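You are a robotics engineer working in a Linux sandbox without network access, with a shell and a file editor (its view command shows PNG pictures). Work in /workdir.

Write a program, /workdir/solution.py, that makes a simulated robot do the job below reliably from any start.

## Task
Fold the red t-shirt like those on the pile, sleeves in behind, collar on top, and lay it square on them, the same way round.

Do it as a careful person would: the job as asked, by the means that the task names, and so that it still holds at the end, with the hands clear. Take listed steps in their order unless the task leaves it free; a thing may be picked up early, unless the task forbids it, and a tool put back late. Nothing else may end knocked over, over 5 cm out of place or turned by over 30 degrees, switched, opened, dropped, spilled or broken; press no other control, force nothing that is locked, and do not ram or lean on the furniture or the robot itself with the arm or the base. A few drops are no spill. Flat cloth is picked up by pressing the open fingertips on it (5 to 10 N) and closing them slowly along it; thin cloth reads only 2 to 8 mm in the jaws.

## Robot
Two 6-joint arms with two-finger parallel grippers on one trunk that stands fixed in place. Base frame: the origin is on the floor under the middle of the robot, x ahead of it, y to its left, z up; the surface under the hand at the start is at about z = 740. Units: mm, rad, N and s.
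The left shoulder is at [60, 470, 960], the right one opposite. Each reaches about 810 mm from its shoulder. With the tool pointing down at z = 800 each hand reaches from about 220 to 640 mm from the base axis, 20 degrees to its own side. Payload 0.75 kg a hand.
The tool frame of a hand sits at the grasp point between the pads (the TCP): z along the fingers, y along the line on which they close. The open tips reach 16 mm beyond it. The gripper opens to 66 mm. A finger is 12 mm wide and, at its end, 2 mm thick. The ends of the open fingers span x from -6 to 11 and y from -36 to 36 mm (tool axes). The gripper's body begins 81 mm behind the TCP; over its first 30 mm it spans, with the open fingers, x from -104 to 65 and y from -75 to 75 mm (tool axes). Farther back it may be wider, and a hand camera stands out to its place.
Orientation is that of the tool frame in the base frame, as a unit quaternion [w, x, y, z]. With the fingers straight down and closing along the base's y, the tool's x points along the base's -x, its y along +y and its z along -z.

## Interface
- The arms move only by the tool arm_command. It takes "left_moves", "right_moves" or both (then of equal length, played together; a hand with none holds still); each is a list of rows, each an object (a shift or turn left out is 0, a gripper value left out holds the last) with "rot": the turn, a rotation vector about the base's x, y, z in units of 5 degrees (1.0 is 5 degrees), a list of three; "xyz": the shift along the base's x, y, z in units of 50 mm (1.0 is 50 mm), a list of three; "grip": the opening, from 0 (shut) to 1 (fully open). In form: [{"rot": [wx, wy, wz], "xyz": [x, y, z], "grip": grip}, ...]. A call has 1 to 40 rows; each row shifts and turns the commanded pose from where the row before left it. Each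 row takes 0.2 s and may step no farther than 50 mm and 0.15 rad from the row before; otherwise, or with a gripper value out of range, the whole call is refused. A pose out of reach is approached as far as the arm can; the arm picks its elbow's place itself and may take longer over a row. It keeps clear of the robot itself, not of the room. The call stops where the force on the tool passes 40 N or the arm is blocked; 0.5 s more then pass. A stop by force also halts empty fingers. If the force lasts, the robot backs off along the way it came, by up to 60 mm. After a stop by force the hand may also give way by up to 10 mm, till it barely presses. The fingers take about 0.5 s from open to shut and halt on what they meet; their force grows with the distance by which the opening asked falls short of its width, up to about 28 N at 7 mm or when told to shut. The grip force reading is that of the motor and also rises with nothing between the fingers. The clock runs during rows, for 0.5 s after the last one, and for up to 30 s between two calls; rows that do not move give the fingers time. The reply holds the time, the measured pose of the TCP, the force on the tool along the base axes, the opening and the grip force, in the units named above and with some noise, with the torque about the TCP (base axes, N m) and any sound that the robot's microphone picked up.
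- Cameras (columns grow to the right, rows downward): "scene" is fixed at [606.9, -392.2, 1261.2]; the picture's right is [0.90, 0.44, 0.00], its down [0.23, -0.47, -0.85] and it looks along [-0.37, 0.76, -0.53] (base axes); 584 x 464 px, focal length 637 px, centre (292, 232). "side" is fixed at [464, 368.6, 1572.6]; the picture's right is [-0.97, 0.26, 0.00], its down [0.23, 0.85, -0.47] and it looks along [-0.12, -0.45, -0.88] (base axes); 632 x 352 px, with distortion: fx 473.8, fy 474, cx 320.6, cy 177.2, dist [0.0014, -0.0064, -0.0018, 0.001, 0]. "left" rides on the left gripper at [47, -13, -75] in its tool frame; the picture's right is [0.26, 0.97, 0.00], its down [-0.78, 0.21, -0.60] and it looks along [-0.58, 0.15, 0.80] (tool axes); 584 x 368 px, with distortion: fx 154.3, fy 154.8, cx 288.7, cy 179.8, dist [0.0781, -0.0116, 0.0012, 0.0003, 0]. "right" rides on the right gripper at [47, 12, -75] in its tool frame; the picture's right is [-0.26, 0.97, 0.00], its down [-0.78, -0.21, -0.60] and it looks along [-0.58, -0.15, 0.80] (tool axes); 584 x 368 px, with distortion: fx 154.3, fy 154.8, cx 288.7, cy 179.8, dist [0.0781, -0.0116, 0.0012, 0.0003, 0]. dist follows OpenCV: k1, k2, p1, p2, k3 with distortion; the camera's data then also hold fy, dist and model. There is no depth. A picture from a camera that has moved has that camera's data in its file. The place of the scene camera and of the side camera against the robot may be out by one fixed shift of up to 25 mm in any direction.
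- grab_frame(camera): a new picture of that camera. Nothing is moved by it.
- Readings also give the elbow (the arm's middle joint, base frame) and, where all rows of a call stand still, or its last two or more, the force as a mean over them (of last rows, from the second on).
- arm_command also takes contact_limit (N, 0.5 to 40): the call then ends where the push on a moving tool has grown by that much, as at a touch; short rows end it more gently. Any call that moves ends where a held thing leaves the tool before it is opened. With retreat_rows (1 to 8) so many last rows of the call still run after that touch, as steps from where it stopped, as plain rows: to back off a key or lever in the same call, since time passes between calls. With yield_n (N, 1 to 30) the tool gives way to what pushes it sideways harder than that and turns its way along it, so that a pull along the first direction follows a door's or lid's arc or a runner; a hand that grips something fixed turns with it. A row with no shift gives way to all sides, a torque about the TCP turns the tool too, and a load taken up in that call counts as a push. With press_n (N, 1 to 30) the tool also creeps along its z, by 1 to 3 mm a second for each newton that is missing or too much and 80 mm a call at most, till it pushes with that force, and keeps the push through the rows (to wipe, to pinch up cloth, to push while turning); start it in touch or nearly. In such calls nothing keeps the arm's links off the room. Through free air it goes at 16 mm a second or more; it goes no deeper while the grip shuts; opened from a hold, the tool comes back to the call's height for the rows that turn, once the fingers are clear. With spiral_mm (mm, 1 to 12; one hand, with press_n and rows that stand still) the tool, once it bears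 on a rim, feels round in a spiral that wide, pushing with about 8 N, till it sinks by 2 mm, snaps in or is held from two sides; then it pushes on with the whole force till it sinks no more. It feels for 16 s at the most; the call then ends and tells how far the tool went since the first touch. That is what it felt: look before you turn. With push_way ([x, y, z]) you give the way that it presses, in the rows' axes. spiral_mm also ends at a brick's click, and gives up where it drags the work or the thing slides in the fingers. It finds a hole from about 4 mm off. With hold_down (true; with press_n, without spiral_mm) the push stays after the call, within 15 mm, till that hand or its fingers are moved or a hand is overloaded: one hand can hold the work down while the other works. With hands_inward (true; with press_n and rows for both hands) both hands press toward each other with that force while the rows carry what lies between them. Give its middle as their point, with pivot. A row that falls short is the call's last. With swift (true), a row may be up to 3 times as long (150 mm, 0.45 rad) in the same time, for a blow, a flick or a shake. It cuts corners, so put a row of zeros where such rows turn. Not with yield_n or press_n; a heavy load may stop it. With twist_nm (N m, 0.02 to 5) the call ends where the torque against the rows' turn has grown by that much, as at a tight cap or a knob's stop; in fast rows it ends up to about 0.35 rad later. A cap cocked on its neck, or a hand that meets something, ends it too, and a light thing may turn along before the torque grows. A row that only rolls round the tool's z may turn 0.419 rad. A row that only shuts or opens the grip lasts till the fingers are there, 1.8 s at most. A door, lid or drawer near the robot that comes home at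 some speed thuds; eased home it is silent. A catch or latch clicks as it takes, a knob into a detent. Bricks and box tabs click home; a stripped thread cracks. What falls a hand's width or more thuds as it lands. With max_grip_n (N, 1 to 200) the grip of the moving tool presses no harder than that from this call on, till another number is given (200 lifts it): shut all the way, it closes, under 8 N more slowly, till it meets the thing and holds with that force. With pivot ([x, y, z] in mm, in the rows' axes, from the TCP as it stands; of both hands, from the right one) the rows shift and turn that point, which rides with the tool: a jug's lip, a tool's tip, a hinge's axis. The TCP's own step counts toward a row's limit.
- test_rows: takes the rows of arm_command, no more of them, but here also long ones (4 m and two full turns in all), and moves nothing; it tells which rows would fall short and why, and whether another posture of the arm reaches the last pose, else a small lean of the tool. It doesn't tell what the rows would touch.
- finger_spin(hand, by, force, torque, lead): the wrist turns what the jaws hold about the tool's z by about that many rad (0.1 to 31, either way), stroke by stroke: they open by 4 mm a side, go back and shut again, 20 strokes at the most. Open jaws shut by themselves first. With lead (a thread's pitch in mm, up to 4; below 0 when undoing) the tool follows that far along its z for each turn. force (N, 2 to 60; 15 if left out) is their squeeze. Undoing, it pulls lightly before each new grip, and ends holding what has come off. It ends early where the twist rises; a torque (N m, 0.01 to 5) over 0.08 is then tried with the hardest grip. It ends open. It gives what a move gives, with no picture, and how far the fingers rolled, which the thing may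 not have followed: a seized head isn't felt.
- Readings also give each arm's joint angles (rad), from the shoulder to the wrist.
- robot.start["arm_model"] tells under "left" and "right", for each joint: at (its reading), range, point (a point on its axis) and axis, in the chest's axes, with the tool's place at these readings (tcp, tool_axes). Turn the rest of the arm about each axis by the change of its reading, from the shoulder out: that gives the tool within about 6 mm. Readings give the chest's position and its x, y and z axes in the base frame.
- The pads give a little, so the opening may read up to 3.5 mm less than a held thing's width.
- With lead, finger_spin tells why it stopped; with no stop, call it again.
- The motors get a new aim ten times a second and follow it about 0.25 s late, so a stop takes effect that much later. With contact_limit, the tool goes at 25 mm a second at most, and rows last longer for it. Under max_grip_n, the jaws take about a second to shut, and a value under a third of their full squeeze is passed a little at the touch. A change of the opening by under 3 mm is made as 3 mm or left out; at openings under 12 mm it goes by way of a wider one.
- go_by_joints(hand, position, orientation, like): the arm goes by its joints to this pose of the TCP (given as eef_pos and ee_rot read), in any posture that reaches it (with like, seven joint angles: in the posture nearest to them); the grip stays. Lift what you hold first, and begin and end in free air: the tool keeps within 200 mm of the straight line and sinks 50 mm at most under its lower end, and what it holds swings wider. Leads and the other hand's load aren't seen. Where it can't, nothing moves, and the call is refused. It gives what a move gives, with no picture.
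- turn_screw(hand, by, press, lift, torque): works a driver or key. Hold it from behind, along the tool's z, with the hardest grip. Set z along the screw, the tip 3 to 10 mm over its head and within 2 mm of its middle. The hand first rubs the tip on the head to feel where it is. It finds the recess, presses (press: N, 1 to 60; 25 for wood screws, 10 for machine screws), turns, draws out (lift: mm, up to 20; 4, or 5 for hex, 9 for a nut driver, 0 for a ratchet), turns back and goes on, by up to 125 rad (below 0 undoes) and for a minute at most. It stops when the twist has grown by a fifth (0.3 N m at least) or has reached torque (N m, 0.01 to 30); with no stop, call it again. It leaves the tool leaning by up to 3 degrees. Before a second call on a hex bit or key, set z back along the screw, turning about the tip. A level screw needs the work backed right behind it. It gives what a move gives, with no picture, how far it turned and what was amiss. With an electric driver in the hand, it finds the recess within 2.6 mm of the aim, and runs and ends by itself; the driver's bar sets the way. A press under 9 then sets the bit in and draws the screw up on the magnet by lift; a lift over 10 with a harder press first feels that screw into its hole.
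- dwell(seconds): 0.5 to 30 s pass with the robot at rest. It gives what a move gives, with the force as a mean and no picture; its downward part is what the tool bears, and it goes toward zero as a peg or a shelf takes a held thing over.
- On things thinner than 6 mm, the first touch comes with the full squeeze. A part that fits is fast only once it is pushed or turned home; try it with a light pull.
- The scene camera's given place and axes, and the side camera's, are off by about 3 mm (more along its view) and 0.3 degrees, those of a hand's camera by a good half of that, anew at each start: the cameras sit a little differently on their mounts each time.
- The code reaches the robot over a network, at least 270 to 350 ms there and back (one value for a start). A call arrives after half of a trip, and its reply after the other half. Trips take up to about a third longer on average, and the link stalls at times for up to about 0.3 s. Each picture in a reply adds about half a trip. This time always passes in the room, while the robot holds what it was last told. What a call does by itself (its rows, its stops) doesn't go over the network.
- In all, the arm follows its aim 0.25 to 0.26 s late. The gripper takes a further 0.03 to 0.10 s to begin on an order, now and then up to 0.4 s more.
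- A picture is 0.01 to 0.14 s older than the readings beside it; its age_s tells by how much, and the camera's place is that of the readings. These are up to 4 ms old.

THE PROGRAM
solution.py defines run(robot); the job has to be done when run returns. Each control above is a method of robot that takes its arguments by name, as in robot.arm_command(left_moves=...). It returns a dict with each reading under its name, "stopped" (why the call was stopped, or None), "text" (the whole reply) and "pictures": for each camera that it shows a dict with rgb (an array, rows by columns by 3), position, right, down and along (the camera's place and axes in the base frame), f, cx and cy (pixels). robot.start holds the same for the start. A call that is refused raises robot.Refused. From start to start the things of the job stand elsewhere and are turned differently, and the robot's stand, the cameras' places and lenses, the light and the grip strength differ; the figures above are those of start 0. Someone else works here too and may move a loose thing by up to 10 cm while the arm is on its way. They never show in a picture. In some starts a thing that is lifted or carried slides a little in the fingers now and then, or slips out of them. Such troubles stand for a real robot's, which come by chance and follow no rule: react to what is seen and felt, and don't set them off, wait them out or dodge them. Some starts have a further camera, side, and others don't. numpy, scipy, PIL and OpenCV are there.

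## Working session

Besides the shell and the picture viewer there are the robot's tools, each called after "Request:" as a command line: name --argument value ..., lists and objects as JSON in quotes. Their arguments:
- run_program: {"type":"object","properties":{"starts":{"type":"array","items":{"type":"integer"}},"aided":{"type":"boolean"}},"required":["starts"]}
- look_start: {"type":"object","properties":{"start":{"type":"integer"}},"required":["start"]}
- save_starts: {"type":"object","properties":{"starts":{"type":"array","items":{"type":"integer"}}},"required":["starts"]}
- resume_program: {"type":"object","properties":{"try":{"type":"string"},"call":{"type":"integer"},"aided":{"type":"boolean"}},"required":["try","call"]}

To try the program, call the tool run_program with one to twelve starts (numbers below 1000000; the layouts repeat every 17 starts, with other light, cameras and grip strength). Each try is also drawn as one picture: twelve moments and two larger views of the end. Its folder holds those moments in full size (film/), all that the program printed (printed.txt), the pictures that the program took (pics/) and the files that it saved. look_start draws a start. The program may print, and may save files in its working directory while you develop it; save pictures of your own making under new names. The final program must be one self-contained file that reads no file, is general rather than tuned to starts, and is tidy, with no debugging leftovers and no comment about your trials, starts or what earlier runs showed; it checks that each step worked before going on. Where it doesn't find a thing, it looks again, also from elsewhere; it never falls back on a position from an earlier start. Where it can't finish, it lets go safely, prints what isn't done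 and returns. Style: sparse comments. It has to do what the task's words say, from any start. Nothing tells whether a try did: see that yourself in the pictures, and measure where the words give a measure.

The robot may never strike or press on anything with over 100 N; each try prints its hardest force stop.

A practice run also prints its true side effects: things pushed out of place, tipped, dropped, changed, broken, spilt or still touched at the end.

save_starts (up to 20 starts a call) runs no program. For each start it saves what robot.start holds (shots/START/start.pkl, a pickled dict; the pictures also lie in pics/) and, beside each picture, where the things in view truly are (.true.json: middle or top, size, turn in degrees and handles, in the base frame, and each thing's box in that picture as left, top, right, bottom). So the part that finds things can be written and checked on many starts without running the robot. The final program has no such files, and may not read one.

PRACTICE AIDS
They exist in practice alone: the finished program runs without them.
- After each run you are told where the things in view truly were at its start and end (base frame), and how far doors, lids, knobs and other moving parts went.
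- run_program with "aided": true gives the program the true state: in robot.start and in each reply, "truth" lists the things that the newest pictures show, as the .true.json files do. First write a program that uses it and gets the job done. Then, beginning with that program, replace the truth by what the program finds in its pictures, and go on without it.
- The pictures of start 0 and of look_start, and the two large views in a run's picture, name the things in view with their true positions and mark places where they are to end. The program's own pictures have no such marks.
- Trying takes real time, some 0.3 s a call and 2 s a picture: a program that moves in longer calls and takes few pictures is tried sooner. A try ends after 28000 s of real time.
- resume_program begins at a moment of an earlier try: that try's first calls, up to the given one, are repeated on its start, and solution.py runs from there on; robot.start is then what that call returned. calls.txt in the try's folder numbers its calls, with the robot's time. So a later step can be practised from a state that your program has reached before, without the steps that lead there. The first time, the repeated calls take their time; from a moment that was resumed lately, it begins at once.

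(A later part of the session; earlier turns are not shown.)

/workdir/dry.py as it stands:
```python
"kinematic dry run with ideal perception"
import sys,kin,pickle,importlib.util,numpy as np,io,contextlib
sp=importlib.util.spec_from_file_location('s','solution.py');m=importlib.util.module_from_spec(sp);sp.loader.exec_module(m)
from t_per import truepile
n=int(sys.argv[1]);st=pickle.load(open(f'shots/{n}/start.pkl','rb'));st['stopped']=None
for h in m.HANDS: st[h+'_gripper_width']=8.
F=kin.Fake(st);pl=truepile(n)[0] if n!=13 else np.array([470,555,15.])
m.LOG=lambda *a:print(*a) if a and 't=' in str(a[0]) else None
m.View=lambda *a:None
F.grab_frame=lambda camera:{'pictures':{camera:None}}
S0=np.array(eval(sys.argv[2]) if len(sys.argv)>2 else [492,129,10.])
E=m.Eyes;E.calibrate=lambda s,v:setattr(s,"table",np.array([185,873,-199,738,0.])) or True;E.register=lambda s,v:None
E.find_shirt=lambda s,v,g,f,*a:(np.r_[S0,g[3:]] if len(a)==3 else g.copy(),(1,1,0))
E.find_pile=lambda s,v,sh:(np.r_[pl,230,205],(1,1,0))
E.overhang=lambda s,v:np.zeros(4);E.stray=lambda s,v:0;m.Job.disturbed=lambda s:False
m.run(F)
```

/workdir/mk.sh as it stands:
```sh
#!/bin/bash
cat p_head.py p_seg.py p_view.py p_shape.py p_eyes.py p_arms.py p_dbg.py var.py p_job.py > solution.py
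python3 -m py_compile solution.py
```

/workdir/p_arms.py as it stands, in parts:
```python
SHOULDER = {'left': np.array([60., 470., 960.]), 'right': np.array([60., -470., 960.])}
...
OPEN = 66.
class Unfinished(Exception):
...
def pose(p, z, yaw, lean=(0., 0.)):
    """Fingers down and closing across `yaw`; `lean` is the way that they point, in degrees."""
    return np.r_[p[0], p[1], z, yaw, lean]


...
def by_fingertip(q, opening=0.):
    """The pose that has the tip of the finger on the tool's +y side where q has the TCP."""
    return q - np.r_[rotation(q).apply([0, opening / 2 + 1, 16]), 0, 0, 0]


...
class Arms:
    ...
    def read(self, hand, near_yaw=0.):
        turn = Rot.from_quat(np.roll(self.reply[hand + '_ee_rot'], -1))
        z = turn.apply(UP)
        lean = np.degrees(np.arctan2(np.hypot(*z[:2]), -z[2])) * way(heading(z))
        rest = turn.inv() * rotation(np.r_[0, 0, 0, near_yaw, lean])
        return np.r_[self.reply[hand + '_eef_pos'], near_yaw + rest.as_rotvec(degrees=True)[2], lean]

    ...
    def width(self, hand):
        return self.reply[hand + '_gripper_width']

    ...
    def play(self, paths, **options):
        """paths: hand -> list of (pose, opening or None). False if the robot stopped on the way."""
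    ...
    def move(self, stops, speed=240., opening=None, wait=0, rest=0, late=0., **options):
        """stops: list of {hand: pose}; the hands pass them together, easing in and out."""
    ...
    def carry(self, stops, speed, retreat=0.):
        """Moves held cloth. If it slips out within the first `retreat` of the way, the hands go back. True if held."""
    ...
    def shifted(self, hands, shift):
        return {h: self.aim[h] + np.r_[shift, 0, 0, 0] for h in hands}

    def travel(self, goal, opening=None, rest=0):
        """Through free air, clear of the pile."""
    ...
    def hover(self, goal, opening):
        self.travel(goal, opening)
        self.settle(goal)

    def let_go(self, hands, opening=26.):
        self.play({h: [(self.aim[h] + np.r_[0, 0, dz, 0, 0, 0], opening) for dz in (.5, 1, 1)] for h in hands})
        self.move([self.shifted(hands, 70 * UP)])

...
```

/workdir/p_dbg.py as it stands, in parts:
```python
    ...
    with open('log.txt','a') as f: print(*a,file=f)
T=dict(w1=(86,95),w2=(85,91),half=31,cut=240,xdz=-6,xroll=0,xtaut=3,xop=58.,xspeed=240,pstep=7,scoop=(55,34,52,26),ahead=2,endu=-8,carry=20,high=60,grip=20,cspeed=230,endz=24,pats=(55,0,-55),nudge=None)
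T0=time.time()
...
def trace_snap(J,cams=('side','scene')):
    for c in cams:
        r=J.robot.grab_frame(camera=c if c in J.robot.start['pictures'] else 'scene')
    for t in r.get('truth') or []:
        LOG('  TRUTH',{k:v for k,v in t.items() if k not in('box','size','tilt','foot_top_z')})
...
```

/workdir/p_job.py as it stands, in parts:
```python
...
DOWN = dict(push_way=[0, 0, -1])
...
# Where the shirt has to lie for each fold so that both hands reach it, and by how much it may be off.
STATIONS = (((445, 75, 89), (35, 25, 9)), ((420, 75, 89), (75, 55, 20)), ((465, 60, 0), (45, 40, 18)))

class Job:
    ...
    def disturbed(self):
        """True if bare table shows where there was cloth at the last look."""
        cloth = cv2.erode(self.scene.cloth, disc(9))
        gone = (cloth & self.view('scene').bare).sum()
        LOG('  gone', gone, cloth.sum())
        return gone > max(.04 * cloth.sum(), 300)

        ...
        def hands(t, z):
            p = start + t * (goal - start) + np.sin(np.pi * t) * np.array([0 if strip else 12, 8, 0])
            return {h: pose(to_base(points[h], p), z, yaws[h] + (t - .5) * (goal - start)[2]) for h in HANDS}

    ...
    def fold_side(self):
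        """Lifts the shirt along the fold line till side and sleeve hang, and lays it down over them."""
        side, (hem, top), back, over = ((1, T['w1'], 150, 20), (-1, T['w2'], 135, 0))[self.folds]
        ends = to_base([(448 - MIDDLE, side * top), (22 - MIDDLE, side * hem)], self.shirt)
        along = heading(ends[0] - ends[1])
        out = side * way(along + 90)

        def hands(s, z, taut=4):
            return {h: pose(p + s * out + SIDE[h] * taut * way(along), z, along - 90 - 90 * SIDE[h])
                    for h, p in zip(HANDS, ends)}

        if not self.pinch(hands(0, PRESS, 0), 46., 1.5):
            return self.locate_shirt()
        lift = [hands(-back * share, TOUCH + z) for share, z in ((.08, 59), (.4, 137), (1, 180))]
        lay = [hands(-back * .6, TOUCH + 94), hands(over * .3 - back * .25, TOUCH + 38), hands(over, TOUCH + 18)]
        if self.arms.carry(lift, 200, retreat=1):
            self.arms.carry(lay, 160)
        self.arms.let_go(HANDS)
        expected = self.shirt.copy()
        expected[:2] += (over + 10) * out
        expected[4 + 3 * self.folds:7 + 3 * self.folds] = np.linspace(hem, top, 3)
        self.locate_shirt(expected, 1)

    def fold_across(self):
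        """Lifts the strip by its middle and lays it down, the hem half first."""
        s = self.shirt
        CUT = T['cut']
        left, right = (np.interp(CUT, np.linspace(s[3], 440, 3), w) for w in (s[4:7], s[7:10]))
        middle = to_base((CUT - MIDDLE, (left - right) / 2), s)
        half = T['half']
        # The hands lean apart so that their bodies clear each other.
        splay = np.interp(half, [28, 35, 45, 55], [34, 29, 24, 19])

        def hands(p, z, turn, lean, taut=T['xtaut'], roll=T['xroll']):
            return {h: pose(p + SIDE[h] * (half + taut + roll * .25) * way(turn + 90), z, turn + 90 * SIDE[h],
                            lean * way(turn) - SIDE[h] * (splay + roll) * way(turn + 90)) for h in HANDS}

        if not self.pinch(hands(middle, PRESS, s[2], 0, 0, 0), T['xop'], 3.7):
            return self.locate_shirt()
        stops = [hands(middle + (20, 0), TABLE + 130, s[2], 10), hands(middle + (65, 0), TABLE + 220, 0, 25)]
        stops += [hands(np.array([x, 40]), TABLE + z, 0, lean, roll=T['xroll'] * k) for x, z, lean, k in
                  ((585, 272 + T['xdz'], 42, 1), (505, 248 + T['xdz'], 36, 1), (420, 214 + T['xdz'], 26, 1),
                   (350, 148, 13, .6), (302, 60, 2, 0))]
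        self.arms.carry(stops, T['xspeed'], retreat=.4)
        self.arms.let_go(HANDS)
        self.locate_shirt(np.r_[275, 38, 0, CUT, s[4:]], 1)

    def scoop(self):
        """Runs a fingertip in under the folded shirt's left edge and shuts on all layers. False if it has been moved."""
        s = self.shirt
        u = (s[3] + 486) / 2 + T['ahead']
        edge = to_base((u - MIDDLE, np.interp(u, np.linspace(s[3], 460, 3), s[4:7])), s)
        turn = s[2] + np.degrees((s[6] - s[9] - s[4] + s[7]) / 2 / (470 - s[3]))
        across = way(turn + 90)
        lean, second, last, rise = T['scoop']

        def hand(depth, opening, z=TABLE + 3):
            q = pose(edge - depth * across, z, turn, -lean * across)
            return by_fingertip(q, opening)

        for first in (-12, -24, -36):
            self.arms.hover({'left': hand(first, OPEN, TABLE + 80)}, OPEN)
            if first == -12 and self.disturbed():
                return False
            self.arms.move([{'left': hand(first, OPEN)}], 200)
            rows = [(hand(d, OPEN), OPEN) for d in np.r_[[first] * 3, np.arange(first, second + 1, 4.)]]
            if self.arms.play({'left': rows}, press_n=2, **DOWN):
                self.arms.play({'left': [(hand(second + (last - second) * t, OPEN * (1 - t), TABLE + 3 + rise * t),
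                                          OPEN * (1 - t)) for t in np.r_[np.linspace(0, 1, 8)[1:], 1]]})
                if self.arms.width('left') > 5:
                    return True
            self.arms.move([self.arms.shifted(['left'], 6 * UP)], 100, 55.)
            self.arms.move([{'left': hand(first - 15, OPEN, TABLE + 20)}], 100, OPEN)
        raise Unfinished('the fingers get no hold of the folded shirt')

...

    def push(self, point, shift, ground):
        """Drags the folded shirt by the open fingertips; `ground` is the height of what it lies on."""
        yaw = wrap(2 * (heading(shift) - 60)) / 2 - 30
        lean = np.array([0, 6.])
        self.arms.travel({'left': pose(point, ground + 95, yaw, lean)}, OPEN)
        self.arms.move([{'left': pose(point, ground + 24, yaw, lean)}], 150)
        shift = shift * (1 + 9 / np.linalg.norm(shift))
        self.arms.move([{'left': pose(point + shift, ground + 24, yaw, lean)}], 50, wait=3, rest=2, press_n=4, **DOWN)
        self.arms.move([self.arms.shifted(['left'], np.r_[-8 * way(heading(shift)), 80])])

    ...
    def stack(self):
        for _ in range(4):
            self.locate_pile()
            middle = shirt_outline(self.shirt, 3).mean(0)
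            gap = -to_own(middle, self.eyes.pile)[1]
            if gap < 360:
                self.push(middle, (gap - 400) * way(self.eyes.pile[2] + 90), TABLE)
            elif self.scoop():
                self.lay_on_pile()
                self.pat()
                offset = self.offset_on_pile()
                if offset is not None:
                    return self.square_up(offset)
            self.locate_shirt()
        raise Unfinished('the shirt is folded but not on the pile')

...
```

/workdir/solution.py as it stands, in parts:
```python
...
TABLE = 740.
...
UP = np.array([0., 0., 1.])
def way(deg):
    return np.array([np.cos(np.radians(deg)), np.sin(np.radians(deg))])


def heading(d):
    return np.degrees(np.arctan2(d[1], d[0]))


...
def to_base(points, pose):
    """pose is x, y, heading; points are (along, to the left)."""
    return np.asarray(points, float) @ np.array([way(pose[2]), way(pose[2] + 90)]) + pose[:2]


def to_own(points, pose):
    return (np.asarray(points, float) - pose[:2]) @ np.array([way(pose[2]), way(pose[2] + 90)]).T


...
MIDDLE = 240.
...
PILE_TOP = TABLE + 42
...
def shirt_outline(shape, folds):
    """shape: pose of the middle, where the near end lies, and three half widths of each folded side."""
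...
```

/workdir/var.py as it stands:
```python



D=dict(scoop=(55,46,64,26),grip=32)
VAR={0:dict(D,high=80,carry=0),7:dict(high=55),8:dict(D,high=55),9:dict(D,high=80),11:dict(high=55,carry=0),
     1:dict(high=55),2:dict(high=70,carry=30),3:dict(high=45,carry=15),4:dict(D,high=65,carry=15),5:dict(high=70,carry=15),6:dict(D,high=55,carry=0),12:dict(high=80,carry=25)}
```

View /workdir/v/a.png

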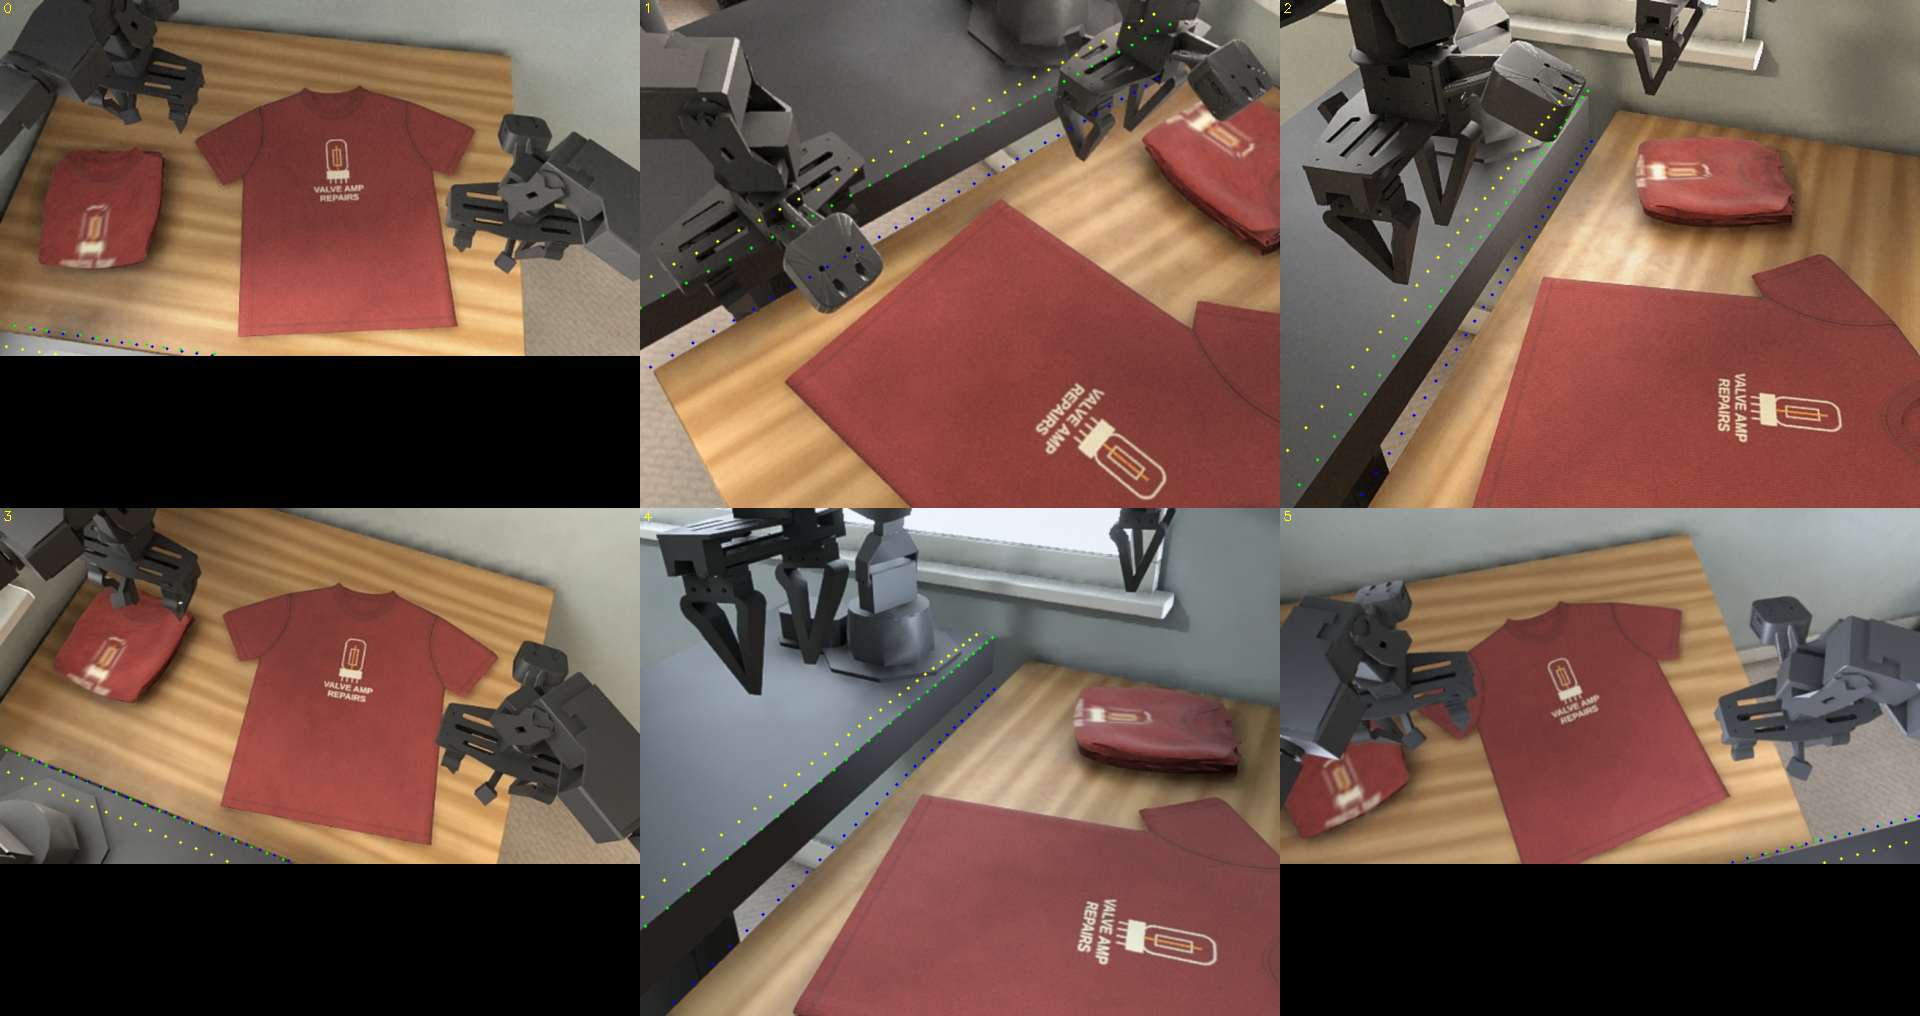

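```bash
cd /workdir && cp p_job.py old_job_017.py && cp solution.py sol_017.py && python3 - <<'E'
s=open('p_job.py').read()
a=s.index("    def scoop(self):");b=s.index("    def push(self, point, shift, ground):")
new='''    def fold_edge(self):
        """The middle of the folded shirt's near edge, and its heading."""
        s = self.shirt
        skew = np.degrees((s[6] - s[9] - s[4] + s[7]) / 2 / (470 - s[3]))
        return np.r_[to_base((s[3] - MIDDLE, (s[4] + s[5] - s[7] - s[8]) / 4), s), s[2] + skew]

    def scoop(self):
        """Runs a fingertip in under the near edge and shuts on all layers. False if the shirt has been moved."""
        edge = self.fold_edge()
        lean, second = T['scoop']
        last, rise = second + 33 * np.cos(np.radians(lean)), 33 * np.sin(np.radians(lean))

        def hand(depth, opening, z=TABLE + 3):
            return by_fingertip(pose(to_base((depth, 0), edge), z, edge[2] - 90, lean * way(edge[2])), opening)

        for first in (-12, -20, -20):
            self.arms.hover({'left': hand(first, OPEN, TABLE + 80)}, OPEN)
            if first == -12 and self.disturbed():
                return False
            self.arms.move([{'left': hand(first, OPEN)}], 200)
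            rows = [(hand(d, OPEN), OPEN) for d in np.r_[[first] * 3, np.arange(first, second + 1, 4.)]]
            if self.arms.play({'left': rows}, press_n=2, **DOWN):
                self.arms.play({'left': [(hand(second + (last - second) * t, OPEN * (1 - t), TABLE + 3 + rise * t),
                                          OPEN * (1 - t)) for t in np.r_[np.linspace(0, 1, 8)[1:], 1]]})
                if self.arms.width('left') > 3.5:
                    return True
            self.arms.move([self.arms.shifted(['left'], 6 * UP)], 100, 55.)
            self.arms.move([{'left': hand(first - 5, OPEN, TABLE + 20)}], 100, OPEN)
        raise Unfinished('the fingers get no hold of the folded shirt')

    def over_pile(self, u, z, lean, v=0.):
        """The fingertips at `u` beyond the pile's middle, leaned no more than the wrist allows there."""
        pile = self.eyes.pile
        tip = to_base((u, v + T['endv']), pile)
        lean = min(lean, np.interp(np.linalg.norm(tip - SHOULDER['left'][:2]), [200, 300, 450], [0, 15, 42]))
        return {'left': by_fingertip(pose(tip, PILE_TOP + z, pile[2] - 90, lean * way(pile[2])))}

    def lay_on_pile(self):
        """Lifts the folded shirt till it hangs, and lays it down from the pile's far side to the near one."""
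        arms, edge, lean, end, low = self.arms, self.fold_edge(), T['hang'], T['endu'], T['endz']
        lift = [{'left': by_fingertip(pose(to_base((u, 0), edge), TABLE + z, edge[2] - 90, l * way(edge[2])))}
                for u, z, l in ((62, 90, 48), (105, 180, (48 + lean) / 2), (150, 255, lean))]
        if arms.carry(lift, 200, retreat=1):
            trace_snap(self, ('scene', 'side', 'right'))
            if arms.carry([self.over_pile(180, 222, lean, -170), self.over_pile(185, 212, lean)], T['cspeed']):
                trace_snap(self, ('scene', 'side'))
                if arms.carry([self.over_pile(end + u, z, lean) for u, z in
                               ((215, 190), (130, 145), (48, 75), (12, low + 12), (0, low))], T['lspeed']):
                    trace_snap(self, ('scene', 'side'))
                    # The opening fingers tip the raised edge outward as they leave it.
                    return arms.play({'left': [(self.over_pile(end - u, max(18 + z, low + z / 2), lean)['left'], opening)
                                               for u, z, opening in ((4, 1, 16), (10, 2, 28), (15, 5, 36), (19, 12, 36),
                                                                     (24, 22, 36), (30, 34, 36), (33, 50, 36), (26, 75, 36))]})
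        arms.let_go(['left'], OPEN)

    def pat(self):
        pile = self.eyes.pile
        for u in T['pats']:
            above, on = ({'left': pose(to_base((u, 0), pile), PILE_TOP + z, pile[2])} for z in (95, 20))
            self.arms.travel(above, OPEN)
            self.arms.move([on], 150)
        self.arms.move([above])

'''
s=s[:a]+new+s[b:]
s=s.replace('''            middle = shirt_outline(self.shirt, 3).mean(0)
            gap = -to_own(middle, self.eyes.pile)[1]
            if gap < 360:
                self.push(middle, (gap - 400) * way(self.eyes.pile[2] + 90), TABLE)
''','''            edge = self.fold_edge()
            if edge[0] < 322:
                self.push(to_base((135, 0), edge), np.array([345 - edge[0], 20]), TABLE)
''')
s=s.replace("hands(np.array([x, 40])","hands(np.array([x, 8])").replace("((585, 272 + T['xdz'], 42, 1), (505, 248 + T['xdz'], 36, 1), (420, 214 + T['xdz'], 26, 1),","((632, 272 + T['xdz'], 45, 1), (565, 248 + T['xdz'], 39, 1), (483, 214 + T['xdz'], 29, 1),").replace("(350, 148, 13, .6), (302, 60, 2, 0))","(413, 148, 16, .6), (365, 60, 5, 0))")
s=s.replace("np.r_[275, 38, 0, CUT, s[4:]]","np.r_[338, 6, 0, CUT, s[4:]]")
s=s.replace("hands(middle + (65, 0), TABLE + 220, 0, 25)]","hands(middle + (75, -20), TABLE + 220, 0, 27)]")
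s=s.replace("((1, T['w1'], 150, 20), (-1, T['w2'], 135, 0))","((1, T['w1'], T['back1'], T['over1']), (-1, T['w2'], 135, T['over2']))")
s=s.replace("((420, 75, 89), (75, 55, 20)), ((465, 60, 0)","((400, 75, 89), (75, 55, 20)), ((468, 50, 0)")
open('p_job.py','w').write(s)
d=open('p_arms.py').read()
d=d.replace("on the tool's +y side","on the tool's -y side").replace("[0, opening / 2 + 1, 16]","[0, -opening / 2 - 1, 16]")
open('p_arms.py','w').write(d)
d=open('p_dbg.py').read()
import re
d=re.sub(r"scoop=\(55,34,52,26\).*nudge=None\)","scoop=(50,32),hang=42,endu=-95,endv=0,cspeed=220,lspeed=180,endz=24,pats=(-70,0,60),nudge=None,back1=150,over1=20,over2=0)",d)
d=d.replace("w1=(86,95),w2=(85,91)","w1=(88,97),w2=(85,94)")
open('p_dbg.py','w').write(d)
open('var.py','w').write('''


VAR={}


''')
E
./mk.sh && python3 dry.py 2 2>&1 | grep -B1 -E "fold_across|scoop|lay_on|pat " | cut -c1-170;  python3 dry.py 6 2>&1 | grep -B1 -E "lay_on" | cut -c1-170; python3 dry.py 12 2>&1 | grep -B1 -E "lay_on" | cut -c1-170
```

```text
   [right] rows 17 ikerr 0.0 dq 0.23 clear 33 reach 577 q4 -0.08..0.72 q5 0.44..0.74 q6 1.84..2.35 
  fold_across  t=92.4 real=1  | l [365.  42. 800.] e[0. 0. 0.] Fz -0.2 w 8.0 0.0 | r [365. -26. 800.] e[0. 0. 0.] Fz 0.0 w 8.0 0.2
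--
   [left] rows 4 ikerr 0.0 dq 0.06 clear 22 reach 481 q4 -1.16..-1.07 q5 0.94..1.00 q6 0.39..0.54 
  scoop        t=110.9 real=1  | l [335.6   7.5 779.4] e[ 0.  -0.   0.1] Fz -0.2 w 8.0 0.0
   [left] rows 15 ikerr 0.0 dq 0.01 clear 22 reach 494 q4 -1.17..-1.16 q5 0.90..0.94 q6 0.46..0.54 
  scoop        t=114.8 real=1  | l [379.6   7.5 779.4] e[ 0.  -0.   0.1] Fz -0.2 w 8.0 0.0
   [left] rows 8 ikerr 0.0 dq 0.00 clear 32 reach 495 q4 -1.17..-1.17 q5 0.90..0.90 q6 0.46..0.46 
  scoop        t=117.2 real=1  | l [379.6   7.5 779.3] e[ 0.  0. -0.] Fz -0.2 w 8.0 0.0
   [left] rows 9 ikerr 0.0 dq 0.15 clear 41 reach 577 q4 -1.15..-0.65 q5 0.90..1.24 q6 -0.45..0.43 
  lay_on_pile  t=119.9 real=1  | l [ 478.     7.5 1007.5] e[-0.  -0.  -0.1] Fz -0.2 w 8.0 0.0
   [left] rows 16 ikerr 0.0 dq 0.23 clear 73 reach 570 q4 -0.67..0.25 q5 0.51..1.21 q6 -1.94..-0.42 
  lay_on_pile  t=123.9 real=1  | l [ 548.7  602.3 1006.5] e[-0.  -0.  -0.1] Fz -0.2 w 8.0 0.0
   [left] rows 12 ikerr 0.0 dq 0.14 clear 61 reach 414 q4 0.07..0.37 q5 0.43..0.63 q6 -2.09..-1.95 
  lay_on_pile  t=127.2 real=1  | l [279.9 569.3 822. ] e[-0. -0. -0.] Fz -0.2 w 8.0 0.0
   [left] rows 8 ikerr 0.0 dq 0.10 clear 63 reach 246 q4 0.01..0.06 q5 0.54..0.91 q6 -1.96..-1.93 
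  lay_on_pile  t=129.6 real=1  | l [255.2 566.3 891. ] e[ 0.  0. -0.] Fz -0.2 w 8.0 0.0
   [left] rows 14 ikerr 0.0 dq 0.14 clear 72 reach 291 q4 -0.00..0.02 q5 0.90..0.91 q6 -1.90..-0.27 
  pat          t=133.3 real=1  | l [305.5 572.5 877. ] e[-0.  0.  0.] Fz -0.2 w 8.0 0.0
   [left] rows 5 ikerr 0.0 dq 0.10 clear 52 reach 288 q4 -0.00..-0.00 q5 0.60..0.87 q6 -0.27..-0.27 
  pat          t=135.1 real=1  | l [305.5 572.5 802. ] e[-0.  0.  0.] Fz -0.2 w 8.0 0.0
   [left] rows 5 ikerr 0.0 dq 0.13 clear 60 reach 354 q4 -0.00..-0.00 q5 0.64..0.95 q6 -0.27..-0.22 
  pat          t=137.0 real=1  | l [375. 581. 877.] e[0. 0. 0.] Fz -0.2 w 8.0 0.0
   [left] rows 5 ikerr 0.0 dq 0.08 clear 72 reach 352 q4 -0.00..-0.00 q5 0.70..0.93 q6 -0.22..-0.22 
  pat          t=138.8 real=1  | l [375. 581. 802.] e[0. 0. 0.] Fz -0.2 w 8.0 0.0
   [left] rows 5 ikerr 0.0 dq 0.12 clear 65 reach 410 q4 -0.00..-0.00 q5 0.73..1.02 q6 -0.22..-0.18 
  pat          t=140.7 real=1  | l [434.5 588.3 877. ] e[-0.1 -0.   0. ] Fz -0.2 w 8.0 0.0
   [left] rows 5 ikerr 0.0 dq 0.07 clear 65 reach 408 q4 -0.00..-0.00 q5 0.81..1.00 q6 -0.18..-0.18 
  pat          t=142.5 real=1  | l [434.5 588.3 802. ] e[-0.1 -0.   0. ] Fz -0.2 w 8.0 0.0
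   [left] rows 4 ikerr 0.0 dq 0.08 clear 65 reach 410 q4 -0.00..-0.00 q5 0.83..1.02 q6 -0.18..-0.18 
  pat          t=144.2 real=1  | l [434.5 588.3 877. ] e[-0.1 -0.   0. ] Fz -0.2 w 8.0 0.0
   [left] rows 9 ikerr 0.0 dq 0.15 clear 41 reach 577 q4 -1.15..-0.65 q5 0.90..1.24 q6 -0.45..0.43 
  lay_on_pile  t=119.7 real=1  | l [ 478.     7.5 1007.5] e[-0.  -0.  -0.1] Fz 0.5 w 8.0 0.1
   [left] rows 17 ikerr 0.0 dq 0.15 clear 84 reach 572 q4 -0.66..-0.16 q5 0.53..1.22 q6 -1.34..-0.41 
  lay_on_pile  t=123.9 real=1  | l [ 566.5  594.  1006.5] e[-0.   0.  -0.1] Fz 0.5 w 8.0 0.1
   [left] rows 12 ikerr 0.0 dq 0.14 clear 59 reach 427 q4 -0.25..-0.06 q5 0.42..0.58 q6 -1.33..-1.24 
  lay_on_pile  t=127.2 real=1  | l [310.  505.7 821.9] e[ 0.   0.  -0.1] Fz 0.5 w 8.0 0.1
   [left] rows 8 ikerr 0.0 dq 0.09 clear 60 reach 250 q4 -0.06..-0.02 q5 0.51..0.88 q6 -1.33..-1.31 
  lay_on_pile  t=129.6 real=1  | l [286.4 497.6 891. ] e[-0.   0.1 -0. ] Fz 0.5 w 8.0 0.1
   [left] rows 9 ikerr 0.0 dq 0.15 clear 41 reach 577 q4 -1.15..-0.65 q5 0.90..1.24 q6 -0.45..0.43 
  lay_on_pile  t=119.7 real=1  | l [ 478.     7.5 1007.5] e[-0.  -0.  -0.1] Fz 0.6 w 8.0 0.1
   [left] rows 17 ikerr 0.0 dq 0.15 clear 91 reach 577 q4 -0.65..0.02 q5 0.79..1.22 q6 -1.60..-0.45 
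  lay_on_pile  t=123.9 real=1  | l [ 705.9  584.4 1006.5] e[ 0.   0.  -0.1] Fz 0.6 w 8.0 0.1
   [left] rows 12 ikerr 0.0 dq 0.31 clear 92 reach 549 q4 0.02..0.48 q5 0.05..0.75 q6 -2.09..-1.60 
  lay_on_pile  t=127.2 real=1  | l [432.  541.  820.3] e[-0. -0.  0.] Fz 0.6 w 8.0 0.1
   [left] rows 8 ikerr 0.0 dq 0.11 clear 100 reach 289 q4 0.05..0.32 q5 0.07..0.42 q6 -1.93..-1.65 
  lay_on_pile  t=129.6 real=1  | l [407.5 537.1 889.8] e[-0. -0. -0.] Fz 0.6 w 8.0 0.1
```

```bash
cd /workdir && python3 - <<'E'
s=open('p_job.py').read()
s=s.replace("        lean = min(lean, np.interp(np.linalg.norm(tip - SHOULDER['left'][:2]), [200, 300, 450], [0, 15, 42]))\n",
"        lean = min(lean, np.interp(np.linalg.norm(tip - SHOULDER['left'][:2]), [150, 300, 450], [5, 18, 42]), 9 + z / 6)\n")
s=s.replace("max(18 + z, low + z / 2), lean)['left']","max(18 + z, low + z / 2), 13)['left']")
open('p_job.py','w').write(s)
open('var.py','w').write('''


VAR={0:dict(over1=55),4:dict(over1=55),1:dict(over1=45),2:dict(scoop=(50,20),endu=-105),3:dict(scoop=(50,44),endu=-85),
     8:dict(),7:dict(hang=25),10:dict(over1=45),13:dict(),14:dict(over1=45),15:dict(),16:dict(over1=45)}


''')
E
./mk.sh; for n in 2 6 12 5 7 4; do python3 dry.py $n 2>&1 | grep -B1 -E "lay_on" | grep rows | tail -3| cut -c1-170; done;  python3 dry.py 4 2>&1 | grep -B2 -E "fold_|slide|pinch" | grep rows | cut -c1-170
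```

```text
   [left] rows 16 ikerr 0.0 dq 0.23 clear 73 reach 570 q4 -0.67..0.25 q5 0.51..1.21 q6 -1.94..-0.42 
   [left] rows 12 ikerr 0.0 dq 0.13 clear 52 reach 414 q4 0.16..0.34 q5 0.41..0.61 q6 -2.13..-1.95 
   [left] rows 8 ikerr 0.0 dq 0.11 clear 53 reach 216 q4 0.10..0.19 q5 0.42..0.81 q6 -2.13..-2.06 
   [left] rows 17 ikerr 0.0 dq 0.15 clear 84 reach 572 q4 -0.66..-0.16 q5 0.53..1.22 q6 -1.34..-0.41 
   [left] rows 12 ikerr 0.0 dq 0.13 clear 51 reach 427 q4 -0.22..-0.13 q5 0.39..0.52 q6 -1.33..-1.21 
   [left] rows 8 ikerr 0.0 dq 0.11 clear 51 reach 225 q4 -0.15..-0.08 q5 0.39..0.76 q6 -1.26..-1.20 
   [left] rows 17 ikerr 0.0 dq 0.15 clear 91 reach 577 q4 -0.65..0.02 q5 0.79..1.22 q6 -1.60..-0.45 
   [left] rows 12 ikerr 0.0 dq 0.19 clear 92 reach 550 q4 0.01..0.03 q5 0.53..0.76 q6 -1.62..-1.60 
   [left] rows 8 ikerr 0.0 dq 0.09 clear 120 reach 339 q4 0.01..0.02 q5 0.51..0.73 q6 -1.62..-1.62 
   [left] rows 18 ikerr 0.0 dq 0.16 clear 64 reach 576 q4 -0.65..-0.15 q5 0.71..1.22 q6 -1.35..-0.45 
   [left] rows 12 ikerr 0.0 dq 0.17 clear 66 reach 522 q4 -0.21..-0.11 q5 0.49..0.69 q6 -1.34..-1.22 
   [left] rows 8 ikerr 0.0 dq 0.10 clear 95 reach 313 q4 -0.12..-0.09 q5 0.48..0.72 q6 -1.26..-1.23 
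   [left] rows 16 ikerr 0.0 dq 0.15 clear 103 reach 586 q4 -0.37..0.11 q5 1.05..1.30 q6 -1.84..-0.62 
   [left] rows 12 ikerr 0.0 dq 0.19 clear 78 reach 538 q4 0.11..0.31 q5 0.46..1.10 q6 -2.24..-1.84 
   [left] rows 8 ikerr 0.0 dq 0.10 clear 59 reach 277 q4 0.16..0.23 q5 0.46..0.73 q6 -2.25..-2.17 
   [left] rows 15 ikerr 0.0 dq 0.20 clear 111 reach 570 q4 -0.65..0.34 q5 0.55..1.21 q6 -2.07..-0.44 
   [left] rows 12 ikerr 0.0 dq 0.13 clear 51 reach 446 q4 0.26..0.44 q5 0.44..0.58 q6 -2.32..-2.08 
   [left] rows 8 ikerr 0.0 dq 0.11 clear 51 reach 250 q4 0.18..0.27 q5 0.44..0.74 q6 -2.34..-2.25 
   [left] rows 4 ikerr 0.0 dq 0.05 clear 78 reach 589 q4 -0.00..-0.00 q5 1.32..1.42 q6 -1.93..-1.93 
   [right] rows 4 ikerr 0.0 dq 0.06 clear 78 reach 583 q4 0.00..0.00 q5 1.26..1.40 q6 0.93..0.93 
   [left] rows 15 ikerr 0.0 dq 0.19 clear 49 reach 584 q4 -0.00..-0.00 q5 0.63..1.28 q6 -1.90..-0.08 
   [right] rows 15 ikerr 0.0 dq 0.17 clear 78 reach 591 q4 -0.00..0.00 q5 1.10..1.33 q6 -0.90..0.89 
   [left] rows 5 ikerr 0.0 dq 0.09 clear 49 reach 383 q4 -0.00..0.00 q5 0.65..0.89 q6 -0.08..-0.08 
   [right] rows 5 ikerr 0.0 dq 0.05 clear 85 reach 590 q4 -0.00..-0.00 q5 1.34..1.44 q6 -0.90..-0.90 
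   [left] rows 4 ikerr 0.0 dq 0.09 clear 78 reach 342 q4 -0.00..-0.00 q5 0.55..0.76 q6 -0.89..-0.89 
   [right] rows 4 ikerr 0.0 dq 0.07 clear 78 reach 450 q4 -0.00..-0.00 q5 0.80..0.96 q6 -0.84..-0.84 
   [left] rows 7 ikerr 0.0 dq 0.00 clear 77 reach 338 q4 -0.00..-0.00 q5 0.55..0.55 q6 -0.89..-0.89 
   [right] rows 7 ikerr 0.0 dq 0.00 clear 77 reach 447 q4 -0.00..-0.00 q5 0.80..0.80 q6 -0.84..-0.84 
   [left] rows 9 ikerr 0.0 dq 0.17 clear 79 reach 498 q4 -0.00..-0.00 q5 0.58..1.34 q6 -1.10..-0.90 
   [right] rows 9 ikerr 0.0 dq 0.24 clear 86 reach 591 q4 -0.00..-0.00 q5 0.82..1.65 q6 -1.02..-0.84 
   [left] rows 11 ikerr 0.0 dq 0.11 clear 32 reach 492 q4 -0.00..-0.00 q5 0.57..1.32 q6 -1.10..-0.78 
   [right] rows 11 ikerr 0.0 dq 0.17 clear 51 reach 586 q4 -0.00..-0.00 q5 0.78..1.61 q6 -1.02..-0.75 
   [left] rows 4 ikerr 0.0 dq 0.07 clear 78 reach 448 q4 -0.00..-0.00 q5 0.80..0.95 q6 -1.11..-1.11 
   [right] rows 4 ikerr 0.0 dq 0.06 clear 78 reach 533 q4 -0.00..-0.00 q5 1.04..1.18 q6 -0.94..-0.94 
   [left] rows 7 ikerr 0.0 dq 0.00 clear 77 reach 445 q4 -0.00..-0.00 q5 0.79..0.80 q6 -1.11..-1.11 
   [right] rows 7 ikerr 0.0 dq 0.00 clear 77 reach 529 q4 -0.00..-0.00 q5 1.04..1.04 q6 -0.94..-0.94 
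   [left] rows 9 ikerr 0.0 dq 0.11 clear 86 reach 443 q4 -0.00..-0.00 q5 0.81..1.17 q6 -1.11..-0.93 
   [right] rows 9 ikerr 0.0 dq 0.10 clear 86 reach 528 q4 -0.00..-0.00 q5 1.05..1.28 q6 -0.93..-0.75 
   [left] rows 9 ikerr 0.0 dq 0.09 clear 110 reach 444 q4 -0.00..-0.00 q5 0.85..1.15 q6 -1.11..-0.94 
   [right] rows 9 ikerr 0.0 dq 0.09 clear 110 reach 528 q4 -0.00..-0.00 q5 1.06..1.26 q6 -0.94..-0.76 
   [left] rows 4 ikerr 0.0 dq 0.07 clear 78 reach 432 q4 0.00..0.00 q5 0.76..0.92 q6 1.56..1.56 
   [right] rows 4 ikerr 0.0 dq 0.06 clear 78 reach 542 q4 0.00..0.00 q5 1.08..1.21 q6 0.04..0.04 
   [left] rows 19 ikerr 0.0 dq 0.24 clear 44 reach 592 q4 -0.00..0.00 q5 0.76..1.32 q6 -0.17..1.56 
   [right] rows 19 ikerr 0.0 dq 0.15 clear 62 reach 589 q4 0.00..0.00 q5 1.04..1.27 q6 0.04..1.92 
   [left] rows 5 ikerr 0.0 dq 0.05 clear 51 reach 590 q4 -0.00..-0.00 q5 0.83..0.95 q6 -0.17..-0.17 
   [right] rows 5 ikerr 0.0 dq 0.05 clear 65 reach 591 q4 0.00..0.00 q5 1.26..1.40 q6 1.92..1.92 
   [left] rows 4 ikerr 0.0 dq 0.06 clear 24 reach 507 q4 0.66..0.73 q5 0.76..0.86 q6 1.57..1.69 
   [right] rows 4 ikerr 0.0 dq 0.05 clear 24 reach 555 q4 0.49..0.55 q5 0.72..0.82 q6 2.07..2.15 
   [left] rows 7 ikerr 0.0 dq 0.00 clear 23 reach 507 q4 0.73..0.74 q5 0.76..0.76 q6 1.57..1.57 
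   [right] rows 7 ikerr 0.0 dq 0.00 clear 23 reach 555 q4 0.55..0.55 q5 0.72..0.72 q6 2.07..2.07 
   [left] rows 17 ikerr 0.0 dq 0.21 clear 33 reach 562 q4 -0.05..0.77 q5 0.43..0.75 q6 1.58..2.31 
   [right] rows 17 ikerr 0.0 dq 0.23 clear 33 reach 577 q4 -0.08..0.72 q5 0.44..0.74 q6 1.84..2.35 
```

Request:
run_program --starts '[0,1,2,3,4,7,8,10,13,14,15,16]' --aided true

```text
start 0: the program ran to its end; ended at 193 s after 97 calls; force stops 0; side effects: none; picture: runs/018_start0/film.png
truly, at the start (base frame, mm): red t-shirt middle [514.0, 132.0, 742.0], its own corners (two of the hem, then the upper outer ends) [[226.0, 266.0, 742.0], [290.0, -93.0, 743.0], [687.0, -117.0, 743.0], [591.0, 424.0, 743.0]], the middle of its top edge [735.0, 170.0, 742.0], 100% lying open; folded red t-shirt middle [463.0, 547.0, 771.0], turned -72.0 degrees; folded red t-shirt middle [473.0, 560.0, 750.0], turned -74.0 degrees
truly, at the end (base frame, mm): red t-shirt middle [466.0, 555.0, 796.0], its own corners (two of the hem, then the upper outer ends) [[556.0, 608.0, 787.0], [570.0, 566.0, 783.0], [570.0, 612.0, 782.0], [550.0, 615.0, 785.0]], the middle of its top edge [573.0, 548.0, 803.0], 26% lying open; folded red t-shirt middle [464.0, 547.0, 771.0], turned -72.0 degrees; folded red t-shirt middle [473.0, 560.0, 750.0], turned -74.0 degrees

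start 1: the program ran to its end; ended at 201 s after 108 calls; force stops 0; side effects: none; picture: runs/018_start1/film.png
truly, at the start (base frame, mm): red t-shirt middle [514.0, 132.0, 742.0], its own corners (two of the hem, then the upper outer ends) [[226.0, 266.0, 742.0], [290.0, -93.0, 743.0], [687.0, -117.0, 743.0], [591.0, 424.0, 743.0]], the middle of its top edge [735.0, 170.0, 742.0], 100% lying open; folded red t-shirt middle [402.0, 564.0, 771.0], turned -78.0 degrees; folded red t-shirt middle [413.0, 577.0, 750.0], turned -81.0 degrees
truly, at the end (base frame, mm): red t-shirt middle [402.0, 560.0, 797.0], its own corners (two of the hem, then the upper outer ends) [[482.0, 606.0, 801.0], [526.0, 606.0, 784.0], [470.0, 600.0, 800.0], [439.0, 561.0, 794.0]], the middle of its top edge [519.0, 576.0, 794.0], 24% lying open; folded red t-shirt middle [402.0, 564.0, 771.0], turned -78.0 degrees; folded red t-shirt middle [413.0, 577.0, 750.0], turned -81.0 degrees

start 2: the program ran to its end; ended at 208 s after 105 calls; force stops 0; side effects: none; picture: runs/018_start2/film.png
truly, at the start (base frame, mm): red t-shirt middle [514.0, 132.0, 742.0], its own corners (two of the hem, then the upper outer ends) [[226.0, 266.0, 742.0], [290.0, -93.0, 743.0], [687.0, -117.0, 743.0], [591.0, 424.0, 743.0]], the middle of its top edge [735.0, 170.0, 742.0], 100% lying open; folded red t-shirt middle [375.0, 581.0, 771.0], turned -83.0 degrees; folded red t-shirt middle [387.0, 590.0, 750.0], turned -86.0 degrees
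truly, at the end (base frame, mm): red t-shirt middle [367.0, 572.0, 794.0], its own corners (two of the hem, then the upper outer ends) [[464.0, 571.0, 788.0], [442.0, 577.0, 792.0], [427.0, 615.0, 799.0], [416.0, 534.0, 794.0]], the middle of its top edge [490.0, 580.0, 783.0], 27% lying open; folded red t-shirt middle [375.0, 581.0, 771.0], turned -83.0 degrees; folded red t-shirt middle [387.0, 590.0, 750.0], turned -86.0 degrees

start 3: the program ran to its end; ended at 195 s after 97 calls; force stops 0; side effects: none; picture: runs/018_start3/film.png
truly, at the start (base frame, mm): red t-shirt middle [514.0, 132.0, 742.0], its own corners (two of the hem, then the upper outer ends) [[226.0, 266.0, 742.0], [290.0, -93.0, 743.0], [687.0, -117.0, 743.0], [591.0, 424.0, 743.0]], the middle of its top edge [735.0, 170.0, 742.0], 100% lying open; folded red t-shirt middle [411.0, 574.0, 771.0], turned -89.0 degrees; folded red t-shirt middle [420.0, 577.0, 750.0], turned -92.0 degrees
truly, at the end (base frame, mm): red t-shirt middle [394.0, 561.0, 796.0], its own corners (two of the hem, then the upper outer ends) [[473.0, 565.0, 793.0], [474.0, 523.0, 796.0], [467.0, 610.0, 797.0], [458.0, 527.0, 801.0]], the middle of its top edge [522.0, 551.0, 800.0], 26% lying open; folded red t-shirt middle [411.0, 574.0, 771.0], turned -89.0 degrees; folded red t-shirt middle [420.0, 577.0, 750.0], turned -92.0 degrees

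start 4: the program ran to its end; ended at 202 s after 98 calls; force stops 0; side effects: none; picture: runs/018_start4/film.png
truly, at the start (base frame, mm): red t-shirt middle [514.0, 132.0, 742.0], its own corners (two of the hem, then the upper outer ends) [[226.0, 266.0, 742.0], [290.0, -93.0, 743.0], [687.0, -116.0, 743.0], [591.0, 424.0, 743.0]], the middle of its top edge [734.0, 171.0, 742.0], 100% lying open; folded red t-shirt middle [417.0, 566.0, 771.0], turned -93.0 degrees; folded red t-shirt middle [426.0, 566.0, 750.0], turned -96.0 degrees
truly, at the end (base frame, mm): red t-shirt middle [423.0, 551.0, 798.0], its own corners (two of the hem, then the upper outer ends) [[533.0, 530.0, 796.0], [520.0, 554.0, 796.0], [489.0, 574.0, 800.0], [486.0, 492.0, 787.0]], the middle of its top edge [539.0, 538.0, 807.0], 22% lying open; folded red t-shirt middle [417.0, 566.0, 771.0], turned -93.0 degrees; folded red t-shirt middle [426.0, 566.0, 750.0], turned -96.0 degrees

start 7: the program ran to its end; ended at 200 s after 97 calls; force stops 0; side effects: none; picture: runs/018_start7/film.png
truly, at the start (base frame, mm): red t-shirt middle [514.0, 132.0, 742.0], its own corners (two of the hem, then the upper outer ends) [[226.0, 266.0, 742.0], [290.0, -93.0, 743.0], [687.0, -117.0, 743.0], [591.0, 424.0, 743.0]], the middle of its top edge [735.0, 170.0, 742.0], 100% lying open; folded red t-shirt middle [450.0, 574.0, 771.0], turned -92.0 degrees; folded red t-shirt middle [459.0, 576.0, 750.0], turned -94.0 degrees
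truly, at the end (base frame, mm): red t-shirt middle [441.0, 572.0, 796.0], its own corners (two of the hem, then the upper outer ends) [[556.0, 597.0, 789.0], [534.0, 562.0, 793.0], [504.0, 608.0, 796.0], [497.0, 545.0, 790.0]], the middle of its top edge [549.0, 546.0, 783.0], 24% lying open; folded red t-shirt middle [450.0, 574.0, 771.0], turned -92.0 degrees; folded red t-shirt middle [459.0, 576.0, 750.0], turned -94.0 degrees

start 8: the program ran to its end; ended at 219 s after 102 calls; force stops 0; side effects: none; picture: runs/018_start8/film.png
truly, at the start (base frame, mm): red t-shirt middle [514.0, 132.0, 742.0], its own corners (two of the hem, then the upper outer ends) [[226.0, 266.0, 742.0], [290.0, -93.0, 743.0], [687.0, -117.0, 743.0], [591.0, 424.0, 743.0]], the middle of its top edge [735.0, 170.0, 742.0], 100% lying open; folded red t-shirt middle [398.0, 556.0, 771.0], turned -89.0 degrees
truly, at the end (base frame, mm): red t-shirt middle [383.0, 551.0, 796.0], its own corners (two of the hem, then the upper outer ends) [[487.0, 579.0, 790.0], [467.0, 544.0, 796.0], [462.0, 561.0, 805.0], [446.0, 510.0, 795.0]], the middle of its top edge [507.0, 529.0, 791.0], 27% lying open; folded red t-shirt middle [398.0, 556.0, 771.0], turned -89.0 degrees; folded red t-shirt middle [407.0, 560.0, 750.0], turned -91.0 degrees

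start 10: the program ran to its end; ended at 207 s after 97 calls; force stops 0; side effects: none; picture: runs/018_start10/film.png
truly, at the start (base frame, mm): red t-shirt middle [514.0, 132.0, 742.0], its own corners (two of the hem, then the upper outer ends) [[226.0, 266.0, 742.0], [290.0, -93.0, 743.0], [687.0, -117.0, 743.0], [591.0, 424.0, 743.0]], the middle of its top edge [735.0, 170.0, 742.0], 100% lying open; folded red t-shirt middle [410.0, 538.0, 771.0], turned -89.0 degrees; folded red t-shirt middle [419.0, 542.0, 750.0], turned -92.0 degrees
truly, at the end (base frame, mm): red t-shirt middle [380.0, 529.0, 797.0], its own corners (two of the hem, then the upper outer ends) [[474.0, 527.0, 789.0], [475.0, 511.0, 791.0], [428.0, 576.0, 798.0], [434.0, 496.0, 802.0]], the middle of its top edge [498.0, 529.0, 788.0], 24% lying open; folded red t-shirt middle [410.0, 538.0, 771.0], turned -89.0 degrees; folded red t-shirt middle [419.0, 542.0, 750.0], turned -92.0 degrees

start 13: the program ran to its end; ended at 212 s after 105 calls; force stops 0; side effects: none; picture: runs/018_start13/film.png
truly, at the start (base frame, mm): red t-shirt middle [514.0, 132.0, 742.0], its own corners (two of the hem, then the upper outer ends) [[226.0, 266.0, 742.0], [290.0, -93.0, 743.0], [687.0, -117.0, 743.0], [591.0, 424.0, 743.0]], the middle of its top edge [735.0, 170.0, 742.0], 100% lying open
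truly, at the end (base frame, mm): red t-shirt middle [487.0, 549.0, 795.0], its own corners (two of the hem, then the upper outer ends) [[575.0, 578.0, 802.0], [579.0, 559.0, 799.0], [544.0, 595.0, 801.0], [557.0, 523.0, 791.0]], the middle of its top edge [580.0, 578.0, 785.0], 25% lying open; folded red t-shirt middle [487.0, 547.0, 771.0], turned -73.0 degrees; folded red t-shirt middle [497.0, 560.0, 750.0], turned -76.0 degrees

start 14: the program ran to its end; ended at 206 s after 97 calls; force stops 0; side effects: none; picture: runs/018_start14/film.png
truly, at the start (base frame, mm): red t-shirt middle [514.0, 132.0, 742.0], its own corners (two of the hem, then the upper outer ends) [[226.0, 266.0, 742.0], [290.0, -93.0, 743.0], [687.0, -116.0, 743.0], [591.0, 424.0, 743.0]], the middle of its top edge [734.0, 171.0, 742.0], 100% lying open; folded red t-shirt middle [491.0, 593.0, 771.0], turned -88.0 degrees; folded red t-shirt middle [500.0, 598.0, 750.0], turned -91.0 degrees
truly, at the end (base frame, mm): red t-shirt middle [471.0, 586.0, 797.0], its own corners (two of the hem, then the upper outer ends) [[572.0, 611.0, 791.0], [546.0, 589.0, 796.0], [535.0, 619.0, 809.0], [528.0, 570.0, 790.0]], the middle of its top edge [585.0, 564.0, 783.0], 26% lying open; folded red t-shirt middle [491.0, 593.0, 771.0], turned -88.0 degrees; folded red t-shirt middle [500.0, 598.0, 750.0], turned -91.0 degrees

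start 15: the program ran to its end; ended at 222 s after 113 calls; force stops 0; side effects: none; picture: runs/018_start15/film.png
truly, at the start (base frame, mm): red t-shirt middle [514.0, 132.0, 742.0], its own corners (two of the hem, then the upper outer ends) [[226.0, 266.0, 742.0], [290.0, -93.0, 743.0], [687.0, -117.0, 743.0], [591.0, 424.0, 743.0]], the middle of its top edge [735.0, 170.0, 742.0], 100% lying open; folded red t-shirt middle [448.0, 546.0, 771.0], turned -80.0 degrees; folded red t-shirt middle [459.0, 558.0, 750.0], turned -83.0 degrees
truly, at the end (base frame, mm): red t-shirt middle [429.0, 535.0, 795.0], its own corners (two of the hem, then the upper outer ends) [[515.0, 572.0, 790.0], [509.0, 555.0, 792.0], [464.0, 582.0, 802.0], [474.0, 510.0, 790.0]], the middle of its top edge [558.0, 555.0, 783.0], 26% lying open; folded red t-shirt middle [448.0, 546.0, 771.0], turned -80.0 degrees; folded red t-shirt middle [459.0, 558.0, 750.0], turned -83.0 degrees

start 16: the program ran to its end; ended at 211 s after 102 calls; force stops 0; side effects: none; picture: runs/018_start16/film.png
truly, at the start (base frame, mm): red t-shirt middle [514.0, 132.0, 742.0], its own corners (two of the hem, then the upper outer ends) [[226.0, 266.0, 742.0], [290.0, -93.0, 743.0], [687.0, -117.0, 743.0], [591.0, 424.0, 743.0]], the middle of its top edge [735.0, 170.0, 742.0], 100% lying open; folded red t-shirt middle [500.0, 564.0, 771.0], turned -94.0 degrees; folded red t-shirt middle [509.0, 563.0, 750.0], turned -96.0 degrees
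truly, at the end (base frame, mm): red t-shirt middle [494.0, 558.0, 797.0], its own corners (two of the hem, then the upper outer ends) [[624.0, 552.0, 787.0], [569.0, 520.0, 792.0], [545.0, 536.0, 802.0], [634.0, 615.0, 775.0]], the middle of its top edge [578.0, 515.0, 798.0], 26% lying open; folded red t-shirt middle [500.0, 564.0, 771.0], turned -94.0 degrees; folded red t-shirt middle [509.0, 563.0, 750.0], turned -96.0 degrees
```

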